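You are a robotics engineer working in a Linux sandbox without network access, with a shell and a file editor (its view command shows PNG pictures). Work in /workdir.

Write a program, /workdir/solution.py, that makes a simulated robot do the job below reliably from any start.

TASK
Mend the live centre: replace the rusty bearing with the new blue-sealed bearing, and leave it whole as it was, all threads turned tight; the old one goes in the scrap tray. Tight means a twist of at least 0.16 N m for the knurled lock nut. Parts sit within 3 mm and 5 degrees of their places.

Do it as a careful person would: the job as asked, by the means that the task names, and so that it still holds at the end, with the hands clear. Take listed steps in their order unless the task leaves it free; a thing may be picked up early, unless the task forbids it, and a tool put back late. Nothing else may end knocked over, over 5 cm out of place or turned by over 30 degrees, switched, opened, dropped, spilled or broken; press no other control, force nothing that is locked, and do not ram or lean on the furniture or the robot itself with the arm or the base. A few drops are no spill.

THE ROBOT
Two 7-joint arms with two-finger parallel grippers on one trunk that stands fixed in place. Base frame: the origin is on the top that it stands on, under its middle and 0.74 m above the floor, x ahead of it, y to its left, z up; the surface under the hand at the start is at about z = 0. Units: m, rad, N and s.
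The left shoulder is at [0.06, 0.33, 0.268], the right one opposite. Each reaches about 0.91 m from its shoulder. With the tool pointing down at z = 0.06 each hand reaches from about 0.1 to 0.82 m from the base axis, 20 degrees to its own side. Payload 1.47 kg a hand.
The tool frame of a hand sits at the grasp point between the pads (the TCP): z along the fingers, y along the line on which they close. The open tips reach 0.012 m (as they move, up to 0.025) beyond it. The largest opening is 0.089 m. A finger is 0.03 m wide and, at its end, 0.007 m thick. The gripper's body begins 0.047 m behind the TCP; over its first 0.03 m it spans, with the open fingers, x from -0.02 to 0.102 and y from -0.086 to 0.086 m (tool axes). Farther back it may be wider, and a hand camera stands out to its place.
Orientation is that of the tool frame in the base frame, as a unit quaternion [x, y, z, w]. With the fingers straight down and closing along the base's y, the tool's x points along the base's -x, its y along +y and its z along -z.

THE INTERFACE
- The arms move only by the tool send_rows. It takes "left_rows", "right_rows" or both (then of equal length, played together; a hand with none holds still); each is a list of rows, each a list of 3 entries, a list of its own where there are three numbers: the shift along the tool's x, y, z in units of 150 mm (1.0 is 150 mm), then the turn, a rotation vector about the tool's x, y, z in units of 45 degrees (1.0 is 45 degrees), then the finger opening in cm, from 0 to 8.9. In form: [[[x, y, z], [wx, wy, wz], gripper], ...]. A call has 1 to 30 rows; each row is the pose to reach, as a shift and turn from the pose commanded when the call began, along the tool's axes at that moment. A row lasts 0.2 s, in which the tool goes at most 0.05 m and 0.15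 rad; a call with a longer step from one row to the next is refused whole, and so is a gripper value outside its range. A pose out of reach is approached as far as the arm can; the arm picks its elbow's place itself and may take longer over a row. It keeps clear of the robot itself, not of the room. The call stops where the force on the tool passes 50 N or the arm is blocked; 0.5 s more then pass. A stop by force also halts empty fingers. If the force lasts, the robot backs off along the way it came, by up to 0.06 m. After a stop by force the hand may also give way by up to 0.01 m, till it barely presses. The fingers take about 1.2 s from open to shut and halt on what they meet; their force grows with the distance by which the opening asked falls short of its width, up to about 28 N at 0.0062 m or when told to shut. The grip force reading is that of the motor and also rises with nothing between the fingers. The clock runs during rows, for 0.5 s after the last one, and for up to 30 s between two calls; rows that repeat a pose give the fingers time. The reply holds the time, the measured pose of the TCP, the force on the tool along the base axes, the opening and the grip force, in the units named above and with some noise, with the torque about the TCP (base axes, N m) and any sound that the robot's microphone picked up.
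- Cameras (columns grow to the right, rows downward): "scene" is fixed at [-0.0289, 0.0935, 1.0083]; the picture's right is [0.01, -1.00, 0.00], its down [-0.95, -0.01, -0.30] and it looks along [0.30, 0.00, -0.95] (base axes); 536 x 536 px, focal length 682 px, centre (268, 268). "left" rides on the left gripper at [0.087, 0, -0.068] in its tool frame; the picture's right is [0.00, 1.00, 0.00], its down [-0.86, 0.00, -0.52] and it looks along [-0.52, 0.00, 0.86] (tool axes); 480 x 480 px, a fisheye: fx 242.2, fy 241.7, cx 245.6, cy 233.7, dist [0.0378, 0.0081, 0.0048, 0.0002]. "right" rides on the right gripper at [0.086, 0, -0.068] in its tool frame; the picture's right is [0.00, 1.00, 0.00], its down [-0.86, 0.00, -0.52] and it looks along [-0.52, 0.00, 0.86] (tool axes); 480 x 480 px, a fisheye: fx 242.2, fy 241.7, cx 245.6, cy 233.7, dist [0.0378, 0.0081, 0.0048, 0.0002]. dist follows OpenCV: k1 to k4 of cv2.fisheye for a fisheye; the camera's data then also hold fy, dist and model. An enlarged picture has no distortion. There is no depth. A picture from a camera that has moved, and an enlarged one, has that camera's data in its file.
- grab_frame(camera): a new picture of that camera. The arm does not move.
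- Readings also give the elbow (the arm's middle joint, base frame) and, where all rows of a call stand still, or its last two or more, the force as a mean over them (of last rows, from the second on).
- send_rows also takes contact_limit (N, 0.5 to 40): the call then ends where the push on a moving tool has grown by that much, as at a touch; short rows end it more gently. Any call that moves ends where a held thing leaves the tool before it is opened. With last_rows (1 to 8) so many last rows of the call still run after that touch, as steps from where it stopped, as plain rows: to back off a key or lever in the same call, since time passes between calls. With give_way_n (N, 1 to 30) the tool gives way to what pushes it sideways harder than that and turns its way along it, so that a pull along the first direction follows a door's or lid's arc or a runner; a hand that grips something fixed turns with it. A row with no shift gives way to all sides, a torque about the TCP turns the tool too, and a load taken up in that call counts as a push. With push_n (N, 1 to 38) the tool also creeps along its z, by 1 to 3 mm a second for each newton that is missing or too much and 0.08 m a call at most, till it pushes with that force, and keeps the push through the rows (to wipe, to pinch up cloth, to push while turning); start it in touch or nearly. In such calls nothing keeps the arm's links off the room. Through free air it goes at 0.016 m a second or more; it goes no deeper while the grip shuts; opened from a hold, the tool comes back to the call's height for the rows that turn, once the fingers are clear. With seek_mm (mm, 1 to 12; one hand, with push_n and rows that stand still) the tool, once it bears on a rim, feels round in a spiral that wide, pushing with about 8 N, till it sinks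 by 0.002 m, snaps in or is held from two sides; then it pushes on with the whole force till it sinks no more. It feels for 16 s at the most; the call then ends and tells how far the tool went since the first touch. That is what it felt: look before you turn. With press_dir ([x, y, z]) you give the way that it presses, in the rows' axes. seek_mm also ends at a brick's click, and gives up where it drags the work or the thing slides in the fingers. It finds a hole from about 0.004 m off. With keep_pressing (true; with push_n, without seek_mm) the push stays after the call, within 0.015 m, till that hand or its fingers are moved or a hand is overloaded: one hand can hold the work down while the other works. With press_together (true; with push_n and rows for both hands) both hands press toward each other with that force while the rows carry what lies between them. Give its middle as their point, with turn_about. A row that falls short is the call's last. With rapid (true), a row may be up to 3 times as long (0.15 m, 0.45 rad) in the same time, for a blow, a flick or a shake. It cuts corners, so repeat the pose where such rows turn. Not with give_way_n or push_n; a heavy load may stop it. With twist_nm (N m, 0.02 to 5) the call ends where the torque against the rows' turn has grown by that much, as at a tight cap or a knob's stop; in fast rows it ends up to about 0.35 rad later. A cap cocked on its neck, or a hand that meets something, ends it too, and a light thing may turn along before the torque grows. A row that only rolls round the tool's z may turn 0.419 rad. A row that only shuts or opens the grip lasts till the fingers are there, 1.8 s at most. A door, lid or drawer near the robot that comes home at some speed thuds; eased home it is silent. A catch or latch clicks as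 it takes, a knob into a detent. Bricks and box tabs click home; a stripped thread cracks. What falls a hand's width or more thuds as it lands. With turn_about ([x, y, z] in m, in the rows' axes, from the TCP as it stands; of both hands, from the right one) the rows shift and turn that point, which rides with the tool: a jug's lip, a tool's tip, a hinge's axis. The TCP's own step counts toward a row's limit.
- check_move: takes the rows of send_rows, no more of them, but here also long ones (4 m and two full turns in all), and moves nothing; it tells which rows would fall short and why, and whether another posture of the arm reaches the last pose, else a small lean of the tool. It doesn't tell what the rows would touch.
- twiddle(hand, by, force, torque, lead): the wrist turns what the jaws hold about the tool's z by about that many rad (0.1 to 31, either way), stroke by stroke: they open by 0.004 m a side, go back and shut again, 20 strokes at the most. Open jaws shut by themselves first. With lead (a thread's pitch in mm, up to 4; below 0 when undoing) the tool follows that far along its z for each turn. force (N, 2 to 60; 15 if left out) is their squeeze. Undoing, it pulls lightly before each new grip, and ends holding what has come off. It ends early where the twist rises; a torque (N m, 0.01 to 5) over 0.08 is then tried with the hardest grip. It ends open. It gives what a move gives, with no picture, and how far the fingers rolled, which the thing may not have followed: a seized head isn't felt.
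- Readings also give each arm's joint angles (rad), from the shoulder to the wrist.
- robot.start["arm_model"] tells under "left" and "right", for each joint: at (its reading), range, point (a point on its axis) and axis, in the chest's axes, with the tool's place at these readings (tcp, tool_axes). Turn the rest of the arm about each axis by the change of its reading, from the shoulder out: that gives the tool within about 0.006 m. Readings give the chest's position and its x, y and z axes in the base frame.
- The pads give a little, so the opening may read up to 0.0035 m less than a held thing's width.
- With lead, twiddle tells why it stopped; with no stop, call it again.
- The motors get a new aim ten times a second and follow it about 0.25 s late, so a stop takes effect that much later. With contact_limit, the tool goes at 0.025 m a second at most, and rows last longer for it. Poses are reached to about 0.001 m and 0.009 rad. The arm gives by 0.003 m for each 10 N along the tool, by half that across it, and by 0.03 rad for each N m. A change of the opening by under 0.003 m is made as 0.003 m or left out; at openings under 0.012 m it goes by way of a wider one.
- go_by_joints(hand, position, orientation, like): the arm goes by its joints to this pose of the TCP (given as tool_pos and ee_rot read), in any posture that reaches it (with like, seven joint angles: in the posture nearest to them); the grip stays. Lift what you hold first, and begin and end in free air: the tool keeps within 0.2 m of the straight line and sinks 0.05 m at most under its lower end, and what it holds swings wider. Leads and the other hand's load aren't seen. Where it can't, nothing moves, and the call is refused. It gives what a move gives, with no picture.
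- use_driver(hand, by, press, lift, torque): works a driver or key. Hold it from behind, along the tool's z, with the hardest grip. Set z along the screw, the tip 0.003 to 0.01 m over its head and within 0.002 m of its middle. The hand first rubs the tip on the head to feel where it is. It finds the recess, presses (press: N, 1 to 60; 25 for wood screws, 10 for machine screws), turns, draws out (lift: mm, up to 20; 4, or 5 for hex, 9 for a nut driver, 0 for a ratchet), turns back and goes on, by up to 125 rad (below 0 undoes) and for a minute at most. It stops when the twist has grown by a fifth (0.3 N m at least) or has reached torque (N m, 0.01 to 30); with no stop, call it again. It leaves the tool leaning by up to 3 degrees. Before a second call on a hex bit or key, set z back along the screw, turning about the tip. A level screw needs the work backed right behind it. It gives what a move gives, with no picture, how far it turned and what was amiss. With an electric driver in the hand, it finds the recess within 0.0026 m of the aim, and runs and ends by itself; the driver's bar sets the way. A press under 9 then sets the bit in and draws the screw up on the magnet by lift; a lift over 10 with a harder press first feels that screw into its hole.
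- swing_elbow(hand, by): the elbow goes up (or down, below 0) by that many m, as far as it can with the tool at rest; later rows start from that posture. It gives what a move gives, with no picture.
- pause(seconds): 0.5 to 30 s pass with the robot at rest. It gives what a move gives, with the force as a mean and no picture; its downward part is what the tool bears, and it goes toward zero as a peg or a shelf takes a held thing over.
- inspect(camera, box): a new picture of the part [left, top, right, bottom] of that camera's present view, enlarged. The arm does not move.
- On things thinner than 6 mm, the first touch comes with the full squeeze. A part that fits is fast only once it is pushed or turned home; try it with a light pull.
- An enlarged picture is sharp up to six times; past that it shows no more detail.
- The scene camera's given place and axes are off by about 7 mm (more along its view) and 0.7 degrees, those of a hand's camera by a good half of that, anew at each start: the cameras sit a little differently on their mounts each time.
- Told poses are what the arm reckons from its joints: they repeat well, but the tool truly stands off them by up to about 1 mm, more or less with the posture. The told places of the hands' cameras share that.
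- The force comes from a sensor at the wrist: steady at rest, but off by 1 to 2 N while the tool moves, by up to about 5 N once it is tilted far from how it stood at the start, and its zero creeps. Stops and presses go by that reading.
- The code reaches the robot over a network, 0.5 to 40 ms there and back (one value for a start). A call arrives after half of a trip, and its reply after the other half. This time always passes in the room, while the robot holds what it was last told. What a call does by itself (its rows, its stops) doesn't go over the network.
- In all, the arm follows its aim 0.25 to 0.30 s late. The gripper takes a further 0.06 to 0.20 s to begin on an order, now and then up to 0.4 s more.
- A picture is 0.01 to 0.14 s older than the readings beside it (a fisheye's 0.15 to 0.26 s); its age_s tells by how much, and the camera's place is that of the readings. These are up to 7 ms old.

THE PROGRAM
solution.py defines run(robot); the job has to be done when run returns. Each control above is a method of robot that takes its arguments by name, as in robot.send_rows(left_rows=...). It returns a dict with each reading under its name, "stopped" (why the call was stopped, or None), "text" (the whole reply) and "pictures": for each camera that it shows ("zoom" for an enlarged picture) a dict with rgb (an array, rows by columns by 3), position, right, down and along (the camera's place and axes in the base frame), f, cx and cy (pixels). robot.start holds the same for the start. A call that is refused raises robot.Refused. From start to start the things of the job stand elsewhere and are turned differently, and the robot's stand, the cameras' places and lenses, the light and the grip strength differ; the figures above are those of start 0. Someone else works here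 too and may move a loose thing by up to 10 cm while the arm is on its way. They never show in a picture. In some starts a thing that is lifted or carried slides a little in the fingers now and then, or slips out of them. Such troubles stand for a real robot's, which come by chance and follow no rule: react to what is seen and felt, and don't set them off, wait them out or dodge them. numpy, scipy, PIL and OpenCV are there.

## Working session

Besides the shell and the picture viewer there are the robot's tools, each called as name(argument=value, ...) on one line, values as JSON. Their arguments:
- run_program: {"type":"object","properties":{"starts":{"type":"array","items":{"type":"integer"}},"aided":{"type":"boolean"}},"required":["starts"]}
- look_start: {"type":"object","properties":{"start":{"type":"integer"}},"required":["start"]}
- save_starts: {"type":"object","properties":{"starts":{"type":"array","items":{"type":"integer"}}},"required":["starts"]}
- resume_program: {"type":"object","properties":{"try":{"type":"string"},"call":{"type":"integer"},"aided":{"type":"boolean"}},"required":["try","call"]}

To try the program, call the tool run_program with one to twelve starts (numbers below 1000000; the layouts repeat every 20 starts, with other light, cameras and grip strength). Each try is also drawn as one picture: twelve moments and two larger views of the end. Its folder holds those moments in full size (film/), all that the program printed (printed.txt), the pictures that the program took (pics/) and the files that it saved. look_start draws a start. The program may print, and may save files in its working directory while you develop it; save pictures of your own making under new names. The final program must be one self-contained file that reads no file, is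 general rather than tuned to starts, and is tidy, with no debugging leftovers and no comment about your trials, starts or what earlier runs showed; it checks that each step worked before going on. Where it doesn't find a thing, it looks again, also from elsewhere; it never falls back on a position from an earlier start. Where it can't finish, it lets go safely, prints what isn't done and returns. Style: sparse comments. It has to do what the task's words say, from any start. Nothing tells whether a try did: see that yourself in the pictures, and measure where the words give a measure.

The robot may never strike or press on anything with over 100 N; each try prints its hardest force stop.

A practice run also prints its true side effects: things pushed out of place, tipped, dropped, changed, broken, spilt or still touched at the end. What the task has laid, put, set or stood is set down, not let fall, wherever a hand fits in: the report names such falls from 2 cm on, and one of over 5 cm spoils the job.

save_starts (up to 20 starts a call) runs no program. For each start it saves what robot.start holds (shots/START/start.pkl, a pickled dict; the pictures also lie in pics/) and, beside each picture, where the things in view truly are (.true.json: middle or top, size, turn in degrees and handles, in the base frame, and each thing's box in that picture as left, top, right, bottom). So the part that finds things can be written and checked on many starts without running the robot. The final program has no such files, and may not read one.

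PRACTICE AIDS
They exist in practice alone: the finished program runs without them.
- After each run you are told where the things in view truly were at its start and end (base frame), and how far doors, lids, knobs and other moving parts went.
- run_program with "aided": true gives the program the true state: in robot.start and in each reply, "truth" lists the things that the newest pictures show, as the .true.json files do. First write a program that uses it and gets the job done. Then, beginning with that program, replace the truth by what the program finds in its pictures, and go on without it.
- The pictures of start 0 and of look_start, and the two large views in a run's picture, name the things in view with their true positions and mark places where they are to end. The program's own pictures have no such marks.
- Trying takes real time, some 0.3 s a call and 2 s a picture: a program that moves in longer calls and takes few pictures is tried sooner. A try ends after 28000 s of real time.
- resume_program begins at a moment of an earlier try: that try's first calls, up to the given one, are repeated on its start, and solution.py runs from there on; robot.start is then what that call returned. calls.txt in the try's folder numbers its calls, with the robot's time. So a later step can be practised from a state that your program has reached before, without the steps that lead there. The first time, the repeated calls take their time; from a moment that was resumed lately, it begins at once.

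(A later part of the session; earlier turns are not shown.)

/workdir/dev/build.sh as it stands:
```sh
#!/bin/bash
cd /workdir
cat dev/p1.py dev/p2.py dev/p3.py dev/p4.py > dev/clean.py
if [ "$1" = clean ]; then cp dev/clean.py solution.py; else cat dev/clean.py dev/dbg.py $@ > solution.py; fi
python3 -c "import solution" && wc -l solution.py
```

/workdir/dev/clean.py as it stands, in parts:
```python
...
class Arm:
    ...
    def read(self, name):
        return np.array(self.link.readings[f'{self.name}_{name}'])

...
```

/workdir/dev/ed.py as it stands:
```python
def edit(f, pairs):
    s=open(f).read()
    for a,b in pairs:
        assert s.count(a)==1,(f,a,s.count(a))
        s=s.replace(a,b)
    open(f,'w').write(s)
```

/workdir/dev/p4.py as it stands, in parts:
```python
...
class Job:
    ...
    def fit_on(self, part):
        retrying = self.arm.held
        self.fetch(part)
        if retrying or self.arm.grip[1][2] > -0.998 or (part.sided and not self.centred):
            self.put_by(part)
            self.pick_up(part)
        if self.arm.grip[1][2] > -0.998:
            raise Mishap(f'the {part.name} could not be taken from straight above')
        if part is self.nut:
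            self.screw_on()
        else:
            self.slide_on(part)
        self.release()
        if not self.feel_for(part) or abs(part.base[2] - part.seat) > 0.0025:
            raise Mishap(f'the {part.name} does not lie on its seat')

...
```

run_program(starts=[303,309,310,313,315,316,317,319,334,325,328,321])

```text
start 303: the program ran to its end; ended at 580 s after 324 calls; force stops 0; side effects: none; picture: runs/045_start303/film.png
truly, at the start (base frame, m): blue-sealed bearing middle [0.393, 0.158, 0.006], turned -57.0 degrees; cone head middle [0.26, 0.16, 0.076], turned -90.0 degrees; centre scrap top [0.26, -0.14, 0.004], turned -90.0 degrees; leaflet middle [0.581, 0.134, 0.133], turned -90.0 degrees; scrap tray middle [0.26, -0.14, 0.014], turned -90.0 degrees; blue valve middle [0.27, -0.31, 0.038], turned -90.0 degrees
truly, at the end (base frame, m): blue-sealed bearing middle [0.26, 0.16, 0.042], turned -57.0 degrees; brass spacer middle [0.26, 0.16, 0.057], turned -135.0 degrees; red-sealed bearing middle [0.26, 0.16, 0.072], turned -90.0 degrees; cone head middle [0.26, 0.16, 0.076], turned 157.0 degrees; knurled lock nut middle [0.26, 0.16, 0.084], turned -20.0 degrees; rusty bearing middle [0.259, -0.14, 0.01], turned -135.0 degrees; centre scrap top [0.26, -0.14, 0.004], turned -90.0 degrees; leaflet middle [0.581, 0.134, 0.133], turned -90.0 degrees; scrap tray middle [0.26, -0.14, 0.014], turned -90.0 degrees
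The lock nut has taken 0.41 N m.
The live centre is mended.

start 309: the program ran to its end; ended at 609 s after 330 calls; force stops 0; side effects: none; picture: runs/045_start309/film.png
truly, at the start (base frame, m): blue-sealed bearing middle [0.028, 0.704, 0.006], turned 102.0 degrees; cone head middle [0.21, 0.51, 0.076], turned -90.0 degrees; centre scrap top [0.21, 0.21, 0.004], turned -90.0 degrees; leaflet middle [0.489, -0.18, 0.133], turned -90.0 degrees; blue valve middle [0.22, 0.04, 0.038], turned -90.0 degrees; red valve middle [0.22, -0.02, 0.038], turned -90.0 degrees; yellow valve middle [0.22, -0.08, 0.038], turned -90.0 degrees; valve block middle [0.22, -0.02, 0.008], turned -90.0 degrees; scrap tray middle [0.21, 0.21, 0.014], turned -90.0 degrees
truly, at the end (base frame, m): cone head middle [0.21, 0.511, 0.076], turned -135.0 degrees; rusty bearing middle [0.211, 0.208, 0.01], turned 45.0 degrees; centre scrap top [0.21, 0.21, 0.004], turned -90.0 degrees; leaflet middle [0.382, 0.494, 0.133], turned -90.0 degrees; scrap tray middle [0.21, 0.21, 0.014], turned -90.0 degrees; leaflet middle [0.489, -0.18, 0.133], turned -90.0 degrees
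The lock nut has taken 0.42 N m.
The live centre is mended.

start 310: the program ran to its end; ended at 597 s after 325 calls; force stops 0; side effects: none; picture: runs/045_start310/film.png
truly, at the start (base frame, m): blue-sealed bearing middle [0.169, 0.684, 0.006], turned -178.0 degrees; cone head middle [0.21, 0.51, 0.076], turned -90.0 degrees; centre scrap top [0.21, 0.21, 0.004], turned -90.0 degrees; blue valve middle [0.22, 0.04, 0.038], turned -90.0 degrees; red valve middle [0.22, -0.02, 0.038], turned -90.0 degrees; leaflet middle [0.489, -0.18, 0.133], turned -90.0 degrees; yellow valve middle [0.22, -0.08, 0.038], turned -90.0 degrees; valve block middle [0.22, -0.02, 0.008], turned -90.0 degrees; scrap tray middle [0.21, 0.21, 0.014], turned -90.0 degrees; leaflet middle [0.406, 0.448, 0.133], turned -82.0 degrees
truly, at the end (base frame, m): blue-sealed bearing middle [0.21, 0.51, 0.042], turned -133.0 degrees; brass spacer middle [0.21, 0.51, 0.057], turned -90.0 degrees; red-sealed bearing middle [0.21, 0.51, 0.072], turned -135.0 degrees; cone head middle [0.21, 0.51, 0.076], turned 22.0 degrees; knurled lock nut middle [0.21, 0.51, 0.084], turned -15.0 degrees; rusty bearing middle [0.211, 0.21, 0.01], turned -68.0 degrees; centre scrap top [0.21, 0.209, 0.004], turned -90.0 degrees; leaflet middle [0.406, 0.448, 0.133], turned -82.0 degrees; scrap tray middle [0.21, 0.209, 0.014], turned -90.0 degrees; leaflet middle [0.489, -0.18, 0.133], turned -90.0 degrees
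The lock nut has taken 0.35 N m.
The live centre is mended.

start 313: the program ran to its end; ended at 669 s after 382 calls; force stops 0; side effects: none; picture: runs/045_start313/film.png
truly, at the start (base frame, m): blue-sealed bearing middle [0.335, 0.047, 0.006], turned -162.0 degrees; cone head middle [0.26, 0.16, 0.076], turned -90.0 degrees; centre scrap top [0.26, -0.14, 0.004], turned -90.0 degrees; leaflet middle [0.554, 0.171, 0.133], turned -99.0 degrees; scrap tray middle [0.26, -0.14, 0.014], turned -90.0 degrees; blue valve middle [0.27, -0.31, 0.038], turned -90.0 degrees
truly, at the end (base frame, m): blue-sealed bearing middle [0.26, 0.16, 0.042], turned -140.0 degrees; brass spacer middle [0.26, 0.16, 0.057], turned -165.0 degrees; red-sealed bearing middle [0.26, 0.16, 0.072], turned -66.0 degrees; cone head middle [0.26, 0.161, 0.076], turned -178.0 degrees; knurled lock nut middle [0.26, 0.16, 0.084], turned -19.0 degrees; rusty bearing middle [0.26, -0.141, 0.01], turned -112.0 degrees; centre scrap top [0.26, -0.14, 0.004], turned -90.0 degrees; leaflet middle [0.554, 0.171, 0.133], turned -99.0 degrees; scrap tray middle [0.26, -0.14, 0.014], turned -90.0 degrees; leaflet middle [0.539, -0.53, 0.133], turned -90.0 degrees
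Trying again: the cone head has slipped out.
Trying again: the fingers have not closed on the spacer as they should.
The lock nut has taken 0.43 N m.
The live centre is mended.

start 315: the program ran to its end; ended at 700 s after 399 calls; force stops 0; side effects: none; picture: runs/045_start315/film.png
truly, at the start (base frame, m): blue-sealed bearing middle [0.075, 0.729, 0.006], turned -80.0 degrees; cone head middle [0.21, 0.51, 0.076], turned -90.0 degrees; centre scrap top [0.21, 0.21, 0.004], turned -90.0 degrees; leaflet middle [0.489, -0.18, 0.133], turned -90.0 degrees; blue valve middle [0.22, 0.04, 0.038], turned -90.0 degrees; red valve middle [0.22, -0.02, 0.038], turned -90.0 degrees; yellow valve middle [0.22, -0.08, 0.038], turned -90.0 degrees; valve block middle [0.22, -0.02, 0.008], turned -90.0 degrees; scrap tray middle [0.21, 0.21, 0.014], turned -90.0 degrees
truly, at the end (base frame, m): blue-sealed bearing middle [0.21, 0.51, 0.042], turned 78.0 degrees; brass spacer middle [0.21, 0.51, 0.057], turned 22.0 degrees; red-sealed bearing middle [0.21, 0.51, 0.072], turned -135.0 degrees; cone head middle [0.21, 0.51, 0.076], turned 180.0 degrees; knurled lock nut middle [0.21, 0.51, 0.084], turned 5.0 degrees; rusty bearing middle [0.211, 0.21, 0.01], turned -135.0 degrees; centre scrap top [0.21, 0.21, 0.004], turned -90.0 degrees; leaflet middle [0.382, 0.425, 0.133], turned -89.0 degrees; scrap tray middle [0.21, 0.21, 0.014], turned -90.0 degrees; leaflet middle [0.489, -0.18, 0.133], turned -90.0 degrees
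Trying again: the rusty bearing has slipped out.
Trying again: the fingers have not closed on the lock nut as they should.
The lock nut has taken 0.44 N m.
The live centre is mended.

start 316: the program ran to its end; ended at 661 s after 387 calls; force stops 0; side effects: none; picture: runs/045_start316/film.png
truly, at the start (base frame, m): blue-sealed bearing middle [0.347, 0.297, 0.006], turned 71.0 degrees; cone head middle [0.26, 0.16, 0.076], turned -90.0 degrees; centre scrap top [0.26, -0.14, 0.004], turned -90.0 degrees; leaflet middle [0.521, 0.123, 0.133], turned -84.0 degrees; scrap tray middle [0.26, -0.14, 0.014], turned -90.0 degrees
truly, at the end (base frame, m): blue-sealed bearing middle [0.26, 0.16, 0.042], turned 49.0 degrees; brass spacer middle [0.26, 0.16, 0.057], turned -90.0 degrees; red-sealed bearing middle [0.26, 0.16, 0.072], turned -90.0 degrees; cone head middle [0.26, 0.161, 0.076], turned -23.0 degrees; knurled lock nut middle [0.26, 0.16, 0.084], turned 9.0 degrees; rusty bearing middle [0.259, -0.139, 0.01], turned 158.0 degrees; centre scrap top [0.26, -0.14, 0.004], turned -90.0 degrees; leaflet middle [0.521, 0.123, 0.133], turned -84.0 degrees; scrap tray middle [0.26, -0.14, 0.014], turned -90.0 degrees; leaflet middle [0.539, -0.53, 0.133], turned -90.0 degrees
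Trying again: the fingers have not closed on the lock nut as they should.
The lock nut has taken 0.44 N m.
The live centre is mended.

start 317: the program ran to its end; ended at 610 s after 339 calls; force stops 0; side effects: none; picture: runs/045_start317/film.png
truly, at the start (base frame, m): blue-sealed bearing middle [0.049, 0.665, 0.006], turned -160.0 degrees; cone head middle [0.21, 0.51, 0.076], turned -90.0 degrees; centre scrap top [0.21, 0.21, 0.004], turned -90.0 degrees; blue valve middle [0.22, 0.04, 0.038], turned -90.0 degrees; red valve middle [0.22, -0.02, 0.038], turned -90.0 degrees; leaflet middle [0.489, -0.18, 0.133], turned -90.0 degrees; yellow valve middle [0.22, -0.08, 0.038], turned -90.0 degrees; valve block middle [0.22, -0.02, 0.008], turned -90.0 degrees; scrap tray middle [0.21, 0.21, 0.014], turned -90.0 degrees; leaflet middle [0.434, 0.438, 0.133], turned -78.0 degrees
truly, at the end (base frame, m): cone head middle [0.21, 0.51, 0.076], turned -135.0 degrees; rusty bearing middle [0.209, 0.211, 0.01], turned 89.0 degrees; centre scrap top [0.21, 0.21, 0.004], turned -90.0 degrees; leaflet middle [0.434, 0.438, 0.133], turned -78.0 degrees; scrap tray middle [0.21, 0.21, 0.014], turned -90.0 degrees
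The lock nut has taken 0.40 N m.
The live centre is mended.

start 319: the program ran to its end; ended at 607 s after 328 calls; force stops 0; side effects: none; picture: runs/045_start319/film.png
truly, at the start (base frame, m): blue-sealed bearing middle [0.201, 0.749, 0.006], turned 92.0 degrees; cone head middle [0.21, 0.51, 0.076], turned -90.0 degrees; centre scrap top [0.21, 0.21, 0.004], turned -90.0 degrees; blue valve middle [0.22, 0.04, 0.038], turned -90.0 degrees; red valve middle [0.22, -0.02, 0.038], turned -90.0 degrees; leaflet middle [0.489, -0.18, 0.133], turned -90.0 degrees; yellow valve middle [0.22, -0.08, 0.038], turned -90.0 degrees; valve block middle [0.22, -0.02, 0.008], turned -90.0 degrees; scrap tray middle [0.21, 0.21, 0.014], turned -90.0 degrees
truly, at the end (base frame, m): blue-sealed bearing middle [0.21, 0.51, 0.042], turned -179.0 degrees; brass spacer middle [0.21, 0.51, 0.057], turned -135.0 degrees; red-sealed bearing middle [0.21, 0.51, 0.072], turned -112.0 degrees; cone head middle [0.21, 0.51, 0.076], turned -135.0 degrees; knurled lock nut middle [0.21, 0.51, 0.084], turned 125.0 degrees; rusty bearing middle [0.212, 0.209, 0.01], turned 67.0 degrees; centre scrap top [0.21, 0.21, 0.004], turned -90.0 degrees; leaflet middle [0.401, 0.532, 0.133], turned -100.0 degrees; scrap tray middle [0.21, 0.21, 0.014], turned -90.0 degrees; leaflet middle [0.489, -0.18, 0.133], turned -90.0 degrees
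The lock nut has taken 0.45 N m.
The live centre is mended.

start 334: the program ran to its end; ended at 678 s after 365 calls; force stops 0; side effects: none; picture: runs/045_start334/film.png
truly, at the start (base frame, m): blue-sealed bearing middle [0.044, 0.141, 0.006], turned 24.0 degrees; cone head middle [0.141, -0.057, 0.076], turned -45.0 degrees; centre scrap top [0.354, -0.269, 0.004], turned -45.0 degrees; leaflet middle [0.355, 0.022, 0.133], turned -35.0 degrees; scrap tray middle [0.354, -0.269, 0.014], turned -45.0 degrees; blue valve middle [0.481, -0.382, 0.038], turned -45.0 degrees; red valve middle [0.523, -0.424, 0.038], turned -45.0 degrees; valve block middle [0.523, -0.424, 0.008], turned -45.0 degrees; yellow valve middle [0.566, -0.466, 0.038], turned -45.0 degrees
truly, at the end (base frame, m): cone head middle [0.141, -0.056, 0.076], turned -135.0 degrees; rusty bearing middle [0.353, -0.269, 0.01], turned 135.0 degrees; centre scrap top [0.354, -0.269, 0.004], turned -45.0 degrees; leaflet middle [0.355, 0.022, 0.133], turned -35.0 degrees; scrap tray middle [0.354, -0.269, 0.014], turned -45.0 degrees
The lock nut has taken 0.34 N m.
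The live centre is mended.

start 325: the program ran to its end; ended at 624 s after 342 calls; force stops 0; side effects: none; picture: runs/045_start325/film.png
truly, at the start (base frame, m): blue-sealed bearing middle [0.102, 0.205, 0.006], turned 125.0 degrees; cone head middle [0.21, 0.01, 0.076], turned -90.0 degrees; centre scrap top [0.21, -0.29, 0.004], turned -90.0 degrees; leaflet middle [0.508, 0.06, 0.133], turned -85.0 degrees; scrap tray middle [0.21, -0.29, 0.014], turned -90.0 degrees; blue valve middle [0.22, -0.46, 0.038], turned -90.0 degrees
truly, at the end (base frame, m): blue-sealed bearing middle [0.21, 0.01, 0.042], turned 12.0 degrees; cone head middle [0.21, 0.011, 0.076], turned -90.0 degrees; rusty bearing middle [0.21, -0.29, 0.01], turned 159.0 degrees; centre scrap top [0.21, -0.29, 0.004], turned -90.0 degrees; leaflet middle [0.508, 0.06, 0.133], turned -85.0 degrees; scrap tray middle [0.21, -0.29, 0.014], turned -90.0 degrees
The lock nut has taken 0.35 N m.
The live centre is mended.

start 328: the program ran to its end; ended at 600 s after 331 calls; force stops 0; side effects: none; picture: runs/045_start328/film.png
truly, at the start (base frame, m): blue-sealed bearing middle [0.163, 0.048, 0.006], turned -150.0 degrees; cone head middle [0.21, -0.09, 0.076], turned -90.0 degrees; centre scrap top [0.21, -0.39, 0.004], turned -90.0 degrees; leaflet middle [0.475, -0.079, 0.133], turned -106.0 degrees; blue valve middle [0.22, -0.56, 0.038], turned -90.0 degrees; red valve middle [0.22, -0.62, 0.038], turned -90.0 degrees; leaflet middle [0.489, -0.78, 0.133], turned -90.0 degrees; yellow valve middle [0.22, -0.68, 0.038], turned -90.0 degrees; valve block middle [0.22, -0.62, 0.008], turned -90.0 degrees
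truly, at the end (base frame, m): blue-sealed bearing middle [0.21, -0.09, 0.042], turned -173.0 degrees; cone head middle [0.211, -0.09, 0.076], turned -135.0 degrees; rusty bearing middle [0.213, -0.392, 0.01], turned -179.0 degrees; centre scrap top [0.21, -0.39, 0.004], turned -90.0 degrees; leaflet middle [0.475, -0.079, 0.133], turned -106.0 degrees; scrap tray middle [0.21, -0.39, 0.014], turned -90.0 degrees
The lock nut has taken 0.35 N m.
The live centre is mended.

start 321: the program ran to its end; ended at 689 s after 378 calls; force stops 0; side effects: none; picture: runs/045_start321/film.png
truly, at the start (base frame, m): blue-sealed bearing middle [0.122, 0.196, 0.006], turned -32.0 degrees; cone head middle [0.26, 0.16, 0.076], turned -90.0 degrees; centre scrap top [0.26, -0.14, 0.004], turned -90.0 degrees; leaflet middle [0.501, 0.111, 0.133], turned -85.0 degrees; scrap tray middle [0.26, -0.14, 0.014], turned -90.0 degrees
truly, at the end (base frame, m): blue-sealed bearing middle [0.26, 0.16, 0.042], turned -168.0 degrees; brass spacer middle [0.26, 0.16, 0.057], turned 174.0 degrees; red-sealed bearing middle [0.26, 0.16, 0.072], turned -153.0 degrees; cone head middle [0.26, 0.16, 0.076], turned -117.0 degrees; rusty bearing middle [0.259, -0.141, 0.01], turned -141.0 degrees; centre scrap top [0.26, -0.14, 0.004], turned -90.0 degrees; leaflet middle [0.501, 0.111, 0.133], turned -85.0 degrees; scrap tray middle [0.26, -0.14, 0.014], turned -90.0 degrees
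The lock nut has taken 0.37 N m.
The live centre is mended.
```

```bash
cd /workdir; cat > dev/felt.sh <<'E'
#!/bin/bash
for d in runs/$1_*; do echo $d $(grep "felt" $d/log.txt | grep True | awk '{print $2, $(NF-4)}' | tr '\n' ';') $(grep -c "force on the tool passed" $d/log.txt); done
E
chmod +x dev/felt.sh; dev/felt.sh 045
```

```text
runs/045_start303 blue 0.3;spacer 0.5;red 0.4;lock 0.9;cone -0.4; 0
runs/045_start309 blue 0.3;spacer 0.3;red 0.1;lock 0.8;cone -0.2; 0
runs/045_start310 blue 0.2;spacer 0.1;red -0.0;lock 0.4;cone 0.9; 0
runs/045_start313 cone 0.4;blue -0.0;spacer 0.1;red -0.0;lock 0.5;cone 2.2; 0
runs/045_start315 rusty 0.2;blue 0.1;spacer 0.0;red 0.1;lock 0.4;cone -0.7; 0
runs/045_start316 blue -0.0;spacer 0.2;red 0.1;lock 0.5;cone 0.0; 0
runs/045_start317 blue 0.1;spacer 0.3;red -0.0;lock 0.5;cone -0.4; 0
runs/045_start319 blue 0.3;spacer 0.2;red 0.2;lock 0.6;cone 0.8; 0
runs/045_start321 blue -0.2;spacer -0.3;red -0.1;lock 0.1;cone -0.5; 0
runs/045_start325 blue 0.7;spacer 0.6;red 0.5;lock 0.8;cone 0.2; 0
runs/045_start328 blue -0.6;spacer -0.5;red -0.4;lock -0.2;cone -1.1; 0
runs/045_start334 blue 0.6;spacer 0.7;red 0.8;lock 0.9;cone -0.3; 0
```

View /workdir/runs/045_start321/film.png

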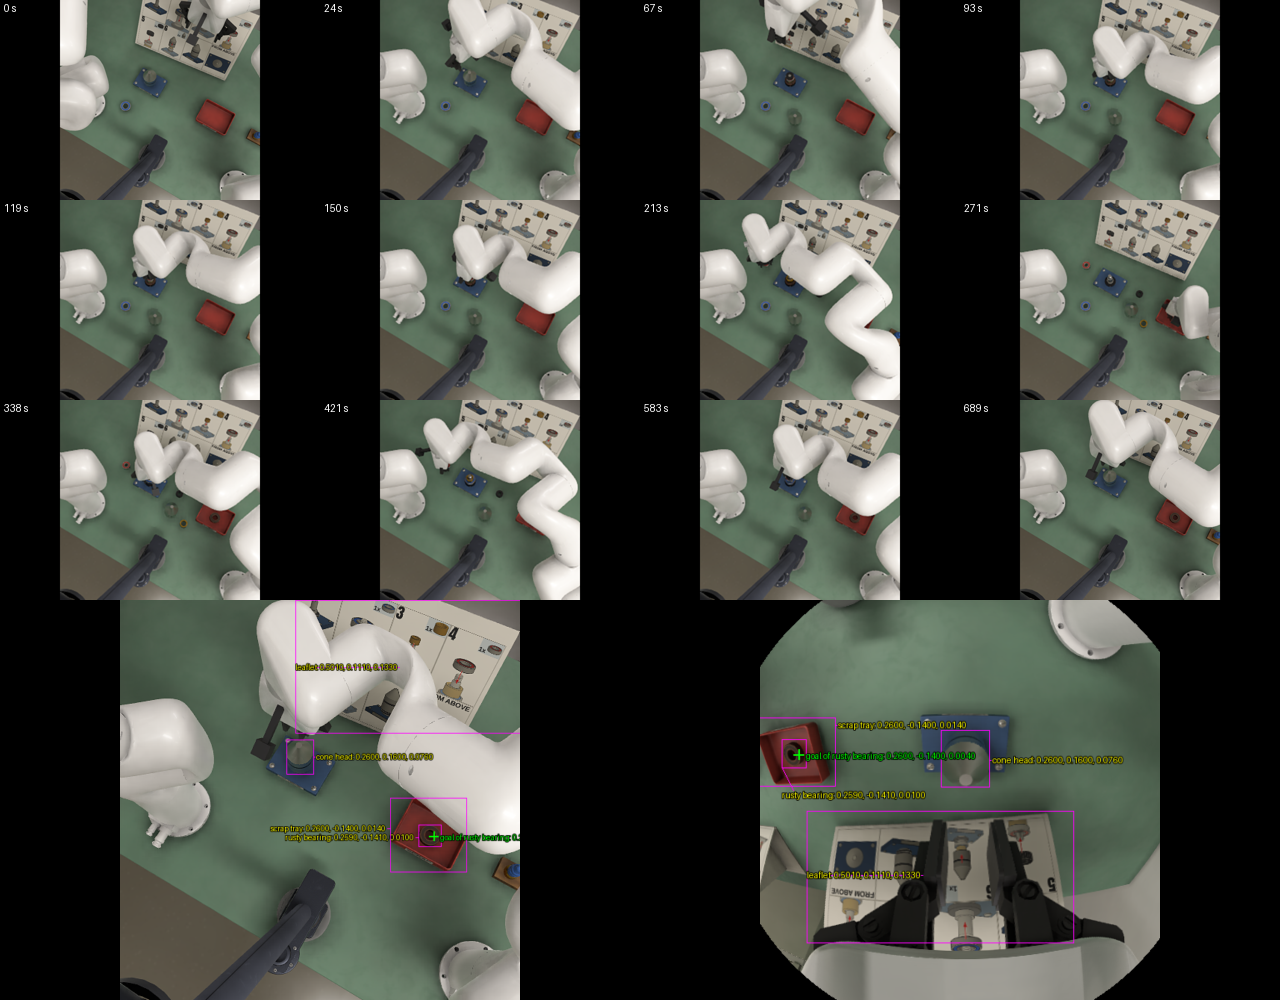

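```bash
cd /workdir; python3 - <<'E'
exec(open('dev/ed.py').read())
edit('dev/p4.py',[('''abs(part.base[2] - part.seat) > 0.0025:''','''abs(part.base[2] - part.seat) > (0.0025 if part.squat else 0.0045):''')])
E
dev/build.sh
```

```text
1514 solution.py
```

run_program(starts=[320,322,323,324,326,327,329,332,333,338,354,345])

```text
start 320: the program ran to its end; ended at 688 s after 383 calls; force stops 0; side effects: none; picture: runs/046_start320/film.png
truly, at the start (base frame, m): blue-sealed bearing middle [0.338, 0.219, 0.006], turned 20.0 degrees; cone head middle [0.26, 0.16, 0.076], turned -90.0 degrees; centre scrap top [0.26, -0.14, 0.004], turned -90.0 degrees; leaflet middle [0.524, 0.221, 0.133], turned -93.0 degrees; scrap tray middle [0.26, -0.14, 0.014], turned -90.0 degrees
truly, at the end (base frame, m): blue-sealed bearing middle [0.26, 0.16, 0.042], turned -3.0 degrees; brass spacer middle [0.26, 0.16, 0.057], turned -152.0 degrees; red-sealed bearing middle [0.26, 0.16, 0.072], turned -159.0 degrees; cone head middle [0.26, 0.159, 0.076], turned -114.0 degrees; knurled lock nut middle [0.26, 0.16, 0.084], turned 14.0 degrees; rusty bearing middle [0.26, -0.141, 0.01], turned -91.0 degrees; centre scrap top [0.26, -0.14, 0.004], turned -90.0 degrees; leaflet middle [0.524, 0.221, 0.133], turned -93.0 degrees; scrap tray middle [0.26, -0.14, 0.014], turned -90.0 degrees
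The lock nut has taken 0.42 N m.
Trying again: the cone head has slipped out.
The live centre is mended.

start 322: the program ran to its end; ended at 609 s after 339 calls; force stops 0; side effects: none; picture: runs/046_start322/film.png
truly, at the start (base frame, m): blue-sealed bearing middle [0.15, 0.621, 0.006], turned 136.0 degrees; cone head middle [0.21, 0.51, 0.076], turned -90.0 degrees; centre scrap top [0.21, 0.21, 0.004], turned -90.0 degrees; blue valve middle [0.22, 0.04, 0.038], turned -90.0 degrees; red valve middle [0.22, -0.02, 0.038], turned -90.0 degrees; yellow valve middle [0.22, -0.08, 0.038], turned -90.0 degrees; valve block middle [0.22, -0.02, 0.008], turned -90.0 degrees; leaflet middle [0.489, -0.18, 0.133], turned -90.0 degrees; scrap tray middle [0.21, 0.21, 0.014], turned -90.0 degrees
truly, at the end (base frame, m): blue-sealed bearing middle [0.21, 0.51, 0.042], turned 91.0 degrees; cone head middle [0.209, 0.51, 0.076], turned -113.0 degrees; rusty bearing middle [0.212, 0.21, 0.01], turned -90.0 degrees; centre scrap top [0.21, 0.21, 0.004], turned -90.0 degrees; leaflet middle [0.414, 0.388, 0.133], turned -100.0 degrees; scrap tray middle [0.21, 0.21, 0.014], turned -90.0 degrees; leaflet middle [0.489, -0.18, 0.133], turned -90.0 degrees
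The lock nut has taken 0.37 N m.
The live centre is mended.

start 323: the program ran to its end; ended at 619 s after 342 calls; force stops 0; side effects: none; picture: runs/046_start323/film.png
truly, at the start (base frame, m): blue-sealed bearing middle [0.393, 0.158, 0.006], turned -57.0 degrees; cone head middle [0.26, 0.16, 0.076], turned -90.0 degrees; centre scrap top [0.26, -0.14, 0.004], turned -90.0 degrees; leaflet middle [0.581, 0.134, 0.133], turned -90.0 degrees; scrap tray middle [0.26, -0.14, 0.014], turned -90.0 degrees
truly, at the end (base frame, m): blue-sealed bearing middle [0.26, 0.16, 0.042], turned -56.0 degrees; brass spacer middle [0.26, 0.16, 0.057], turned -45.0 degrees; red-sealed bearing middle [0.26, 0.16, 0.072], turned -90.0 degrees; cone head middle [0.26, 0.159, 0.076], turned 180.0 degrees; knurled lock nut middle [0.26, 0.16, 0.084], turned 12.0 degrees; rusty bearing middle [0.26, -0.141, 0.01], turned -158.0 degrees; centre scrap top [0.26, -0.14, 0.004], turned -90.0 degrees; leaflet middle [0.581, 0.134, 0.133], turned -90.0 degrees; scrap tray middle [0.26, -0.14, 0.014], turned -90.0 degrees; leaflet middle [0.539, -0.53, 0.133], turned -90.0 degrees
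Trying again: the lock nut has slipped out.
The lock nut has taken 0.43 N m.
The live centre is mended.

start 324: the program ran to its end; ended at 633 s after 343 calls; force stops 0; side effects: none; picture: runs/046_start324/film.png
truly, at the start (base frame, m): blue-sealed bearing middle [0.187, 0.207, 0.006], turned 82.0 degrees; cone head middle [0.26, 0.16, 0.076], turned -90.0 degrees; centre scrap top [0.26, -0.14, 0.004], turned -90.0 degrees; leaflet middle [0.547, 0.143, 0.133], turned -83.0 degrees; scrap tray middle [0.26, -0.14, 0.014], turned -90.0 degrees
truly, at the end (base frame, m): blue-sealed bearing middle [0.26, 0.16, 0.042], turned -166.0 degrees; cone head middle [0.26, 0.16, 0.076], turned 68.0 degrees; rusty bearing middle [0.261, -0.14, 0.01], turned -112.0 degrees; centre scrap top [0.26, -0.14, 0.004], turned -90.0 degrees; leaflet middle [0.547, 0.143, 0.133], turned -83.0 degrees; scrap tray middle [0.26, -0.14, 0.014], turned -90.0 degrees
The lock nut has taken 0.34 N m.
The live centre is mended.

start 326: the program ran to its end; ended at 634 s after 367 calls; force stops 0; side effects: none; picture: runs/046_start326/film.png
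truly, at the start (base frame, m): blue-sealed bearing middle [0.3, 0.215, 0.006], turned 130.0 degrees; cone head middle [0.21, 0.01, 0.076], turned -90.0 degrees; centre scrap top [0.21, -0.29, 0.004], turned -90.0 degrees; leaflet middle [0.532, 0.034, 0.133], turned -97.0 degrees; scrap tray middle [0.21, -0.29, 0.014], turned -90.0 degrees; blue valve middle [0.22, -0.46, 0.038], turned -90.0 degrees
truly, at the end (base frame, m): blue-sealed bearing middle [0.21, 0.01, 0.042], turned 110.0 degrees; brass spacer middle [0.21, 0.01, 0.057], turned -66.0 degrees; red-sealed bearing middle [0.21, 0.01, 0.072], turned -112.0 degrees; cone head middle [0.211, 0.01, 0.076], turned -45.0 degrees; knurled lock nut middle [0.21, 0.01, 0.084], turned -26.0 degrees; rusty bearing middle [0.21, -0.286, 0.01], turned -180.0 degrees; centre scrap top [0.21, -0.285, 0.004], turned -90.0 degrees; leaflet middle [0.532, 0.034, 0.133], turned -97.0 degrees; scrap tray middle [0.21, -0.285, 0.014], turned -90.0 degrees
Trying again: the fingers have not closed on the blue bearing as they should.
The lock nut has taken 0.35 N m.
The live centre is mended.

start 327: the program ran to its end; ended at 602 s after 336 calls; force stops 0; side effects: none; picture: runs/046_start327/film.png
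truly, at the start (base frame, m): blue-sealed bearing middle [0.038, 0.796, 0.006], turned -71.0 degrees; cone head middle [0.21, 0.51, 0.076], turned -90.0 degrees; centre scrap top [0.21, 0.21, 0.004], turned -90.0 degrees; blue valve middle [0.22, 0.04, 0.038], turned -90.0 degrees; red valve middle [0.22, -0.02, 0.038], turned -90.0 degrees; yellow valve middle [0.22, -0.08, 0.038], turned -90.0 degrees; valve block middle [0.22, -0.02, 0.008], turned -90.0 degrees; leaflet middle [0.489, -0.18, 0.133], turned -90.0 degrees; scrap tray middle [0.21, 0.21, 0.014], turned -90.0 degrees
truly, at the end (base frame, m): blue-sealed bearing middle [0.21, 0.51, 0.042], turned -70.0 degrees; brass spacer middle [0.21, 0.51, 0.057], turned -68.0 degrees; red-sealed bearing middle [0.21, 0.51, 0.072], turned -158.0 degrees; cone head middle [0.21, 0.51, 0.076], turned -113.0 degrees; knurled lock nut middle [0.21, 0.51, 0.084], turned 72.0 degrees; rusty bearing middle [0.21, 0.208, 0.01], turned 90.0 degrees; centre scrap top [0.21, 0.209, 0.004], turned -90.0 degrees; leaflet middle [0.444, 0.559, 0.133], turned -98.0 degrees; scrap tray middle [0.21, 0.209, 0.014], turned -90.0 degrees; leaflet middle [0.489, -0.18, 0.133], turned -90.0 degrees
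The lock nut has taken 0.39 N m.
The live centre is mended.

start 329: the program ran to its end; ended at 591 s after 322 calls; force stops 0; side effects: none; picture: runs/046_start329/film.png
truly, at the start (base frame, m): blue-sealed bearing middle [0.028, 0.704, 0.006], turned 102.0 degrees; cone head middle [0.21, 0.51, 0.076], turned -90.0 degrees; centre scrap top [0.21, 0.21, 0.004], turned -90.0 degrees; blue valve middle [0.22, 0.04, 0.038], turned -90.0 degrees; red valve middle [0.22, -0.02, 0.038], turned -90.0 degrees; yellow valve middle [0.22, -0.08, 0.038], turned -90.0 degrees; valve block middle [0.22, -0.02, 0.008], turned -90.0 degrees; leaflet middle [0.489, -0.18, 0.133], turned -90.0 degrees; scrap tray middle [0.21, 0.21, 0.014], turned -90.0 degrees
truly, at the end (base frame, m): cone head middle [0.21, 0.51, 0.076], turned -136.0 degrees; rusty bearing middle [0.216, 0.206, 0.01], turned 89.0 degrees; centre scrap top [0.21, 0.209, 0.004], turned -90.0 degrees; leaflet middle [0.382, 0.494, 0.133], turned -90.0 degrees; scrap tray middle [0.21, 0.209, 0.014], turned -90.0 degrees; leaflet middle [0.489, -0.18, 0.133], turned -90.0 degrees
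The lock nut has taken 0.33 N m.
The live centre is mended.

start 332: the program ran to its end; ended at 612 s after 338 calls; force stops 0; side effects: none; picture: runs/046_start332/film.png
truly, at the start (base frame, m): blue-sealed bearing middle [0.186, 0.07, 0.006], turned 159.0 degrees; cone head middle [0.21, -0.09, 0.076], turned -90.0 degrees; centre scrap top [0.21, -0.39, 0.004], turned -90.0 degrees; leaflet middle [0.474, -0.064, 0.133], turned -106.0 degrees; blue valve middle [0.22, -0.56, 0.038], turned -90.0 degrees; red valve middle [0.22, -0.62, 0.038], turned -90.0 degrees; leaflet middle [0.489, -0.78, 0.133], turned -90.0 degrees; valve block middle [0.22, -0.62, 0.008], turned -90.0 degrees; yellow valve middle [0.22, -0.68, 0.038], turned -90.0 degrees; scrap tray middle [0.21, -0.39, 0.014], turned -90.0 degrees
truly, at the end (base frame, m): blue-sealed bearing middle [0.21, -0.09, 0.042], turned -180.0 degrees; cone head middle [0.21, -0.089, 0.076], turned -157.0 degrees; rusty bearing middle [0.214, -0.391, 0.01], turned 157.0 degrees; centre scrap top [0.21, -0.391, 0.004], turned -90.0 degrees; leaflet middle [0.474, -0.064, 0.133], turned -106.0 degrees; scrap tray middle [0.21, -0.391, 0.014], turned -90.0 degrees
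The lock nut has taken 0.42 N m.
The live centre is mended.

start 333: the program ran to its end; ended at 1870 s after 1025 calls; force stops 0; side effects: none; picture: runs/046_start333/film.png
truly, at the start (base frame, m): blue-sealed bearing middle [0.335, 0.047, 0.006], turned -162.0 degrees; cone head middle [0.26, 0.16, 0.076], turned -90.0 degrees; centre scrap top [0.26, -0.14, 0.004], turned -90.0 degrees; leaflet middle [0.554, 0.171, 0.133], turned -99.0 degrees; scrap tray middle [0.26, -0.14, 0.014], turned -90.0 degrees
truly, at the end (base frame, m): blue-sealed bearing middle [0.26, 0.16, 0.042], turned -140.0 degrees; brass spacer middle [0.26, 0.16, 0.057], turned -68.0 degrees; red-sealed bearing middle [0.26, 0.16, 0.072], turned -68.0 degrees; cone head middle [0.45, 0.233, 0.026], turned 176.0 degrees; knurled lock nut middle [0.26, 0.16, 0.084], turned -10.0 degrees; rusty bearing middle [0.261, -0.139, 0.01], turned -118.0 degrees; centre scrap top [0.26, -0.14, 0.004], turned -90.0 degrees; leaflet middle [0.561, 0.171, 0.133], turned -99.0 degrees; leaflet middle [0.539, -0.53, 0.133], turned -90.0 degrees
Trying again: the lock nut has slipped out.
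The lock nut has taken 0.39 N m.
Trying again: the cone head has slipped out.
Trying again: the hand cannot get there.
Trying again: the hand cannot get there.
Trying again: the hand cannot get there.
Trying again: the hand cannot get there.
Trying again: the hand cannot get there.
Trying again: the hand cannot get there.
Trying again: the hand cannot get there.
Trying again: the hand cannot get there.
Trying again: the hand cannot get there.
Trying again: the hand cannot get there.
Trying again: the hand cannot get there.
Giving up: the cone head could not be handled. Not done: fit the cone head.

start 338: the program ran to its end; ended at 749 s after 438 calls; force stops 0; side effects: none; picture: runs/046_start338/film.png
truly, at the start (base frame, m): blue-sealed bearing middle [0.23, 0.402, 0.006], turned 118.0 degrees; cone head middle [0.26, 0.16, 0.076], turned -90.0 degrees; centre scrap top [0.26, -0.14, 0.004], turned -90.0 degrees; leaflet middle [0.516, 0.045, 0.133], turned -89.0 degrees; scrap tray middle [0.26, -0.14, 0.014], turned -90.0 degrees
truly, at the end (base frame, m): blue-sealed bearing middle [0.26, 0.16, 0.042], turned -173.0 degrees; brass spacer middle [0.26, 0.16, 0.057], turned -45.0 degrees; red-sealed bearing middle [0.26, 0.16, 0.072], turned -90.0 degrees; cone head middle [0.261, 0.16, 0.076], turned -68.0 degrees; knurled lock nut middle [0.26, 0.16, 0.084], turned 63.0 degrees; rusty bearing middle [0.259, -0.141, 0.01], turned -135.0 degrees; centre scrap top [0.26, -0.14, 0.004], turned -90.0 degrees; leaflet middle [0.516, 0.045, 0.133], turned -89.0 degrees; scrap tray middle [0.26, -0.14, 0.014], turned -90.0 degrees; leaflet middle [0.539, -0.53, 0.133], turned -90.0 degrees
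Trying again: the fingers have not closed on the lock nut as they should.
The lock nut has taken 0.37 N m.
The live centre is mended.

start 354: the program ran to its end; ended at 669 s after 368 calls; force stops 0; side effects: none; picture: runs/046_start354/film.png
truly, at the start (base frame, m): blue-sealed bearing middle [0.044, 0.141, 0.006], turned 24.0 degrees; cone head middle [0.141, -0.057, 0.076], turned -45.0 degrees; centre scrap top [0.354, -0.269, 0.004], turned -45.0 degrees; red valve middle [0.523, -0.424, 0.038], turned -45.0 degrees; blue valve middle [0.481, -0.382, 0.038], turned -45.0 degrees; yellow valve middle [0.566, -0.466, 0.038], turned -45.0 degrees; leaflet middle [0.355, 0.022, 0.133], turned -35.0 degrees; valve block middle [0.523, -0.424, 0.008], turned -45.0 degrees; scrap tray middle [0.354, -0.269, 0.014], turned -45.0 degrees; leaflet middle [0.827, -0.347, 0.133], turned -45.0 degrees
truly, at the end (base frame, m): blue-sealed bearing middle [0.141, -0.056, 0.042], turned 24.0 degrees; cone head middle [0.141, -0.056, 0.076], turned 179.0 degrees; rusty bearing middle [0.354, -0.269, 0.01], turned 158.0 degrees; centre scrap top [0.354, -0.269, 0.004], turned -45.0 degrees; leaflet middle [0.355, 0.022, 0.133], turned -35.0 degrees; scrap tray middle [0.354, -0.269, 0.014], turned -45.0 degrees
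The lock nut has taken 0.34 N m.
The live centre is mended.

start 345: the program ran to its end; ended at 652 s after 356 calls; force stops 0; side effects: none; picture: runs/046_start345/film.png
truly, at the start (base frame, m): blue-sealed bearing middle [0.102, 0.205, 0.006], turned 125.0 degrees; cone head middle [0.21, 0.01, 0.076], turned -90.0 degrees; centre scrap top [0.21, -0.29, 0.004], turned -90.0 degrees; leaflet middle [0.508, 0.06, 0.133], turned -85.0 degrees; scrap tray middle [0.21, -0.29, 0.014], turned -90.0 degrees; blue valve middle [0.22, -0.46, 0.038], turned -90.0 degrees
truly, at the end (base frame, m): blue-sealed bearing middle [0.21, 0.01, 0.042], turned -55.0 degrees; cone head middle [0.21, 0.01, 0.076], turned -89.0 degrees; rusty bearing middle [0.213, -0.286, 0.01], turned -90.0 degrees; centre scrap top [0.21, -0.29, 0.004], turned -90.0 degrees; leaflet middle [0.508, 0.06, 0.133], turned -85.0 degrees; scrap tray middle [0.21, -0.29, 0.014], turned -90.0 degrees
Trying again: the spacer has slipped out.
The lock nut has taken 0.45 N m.
The live centre is mended.
```

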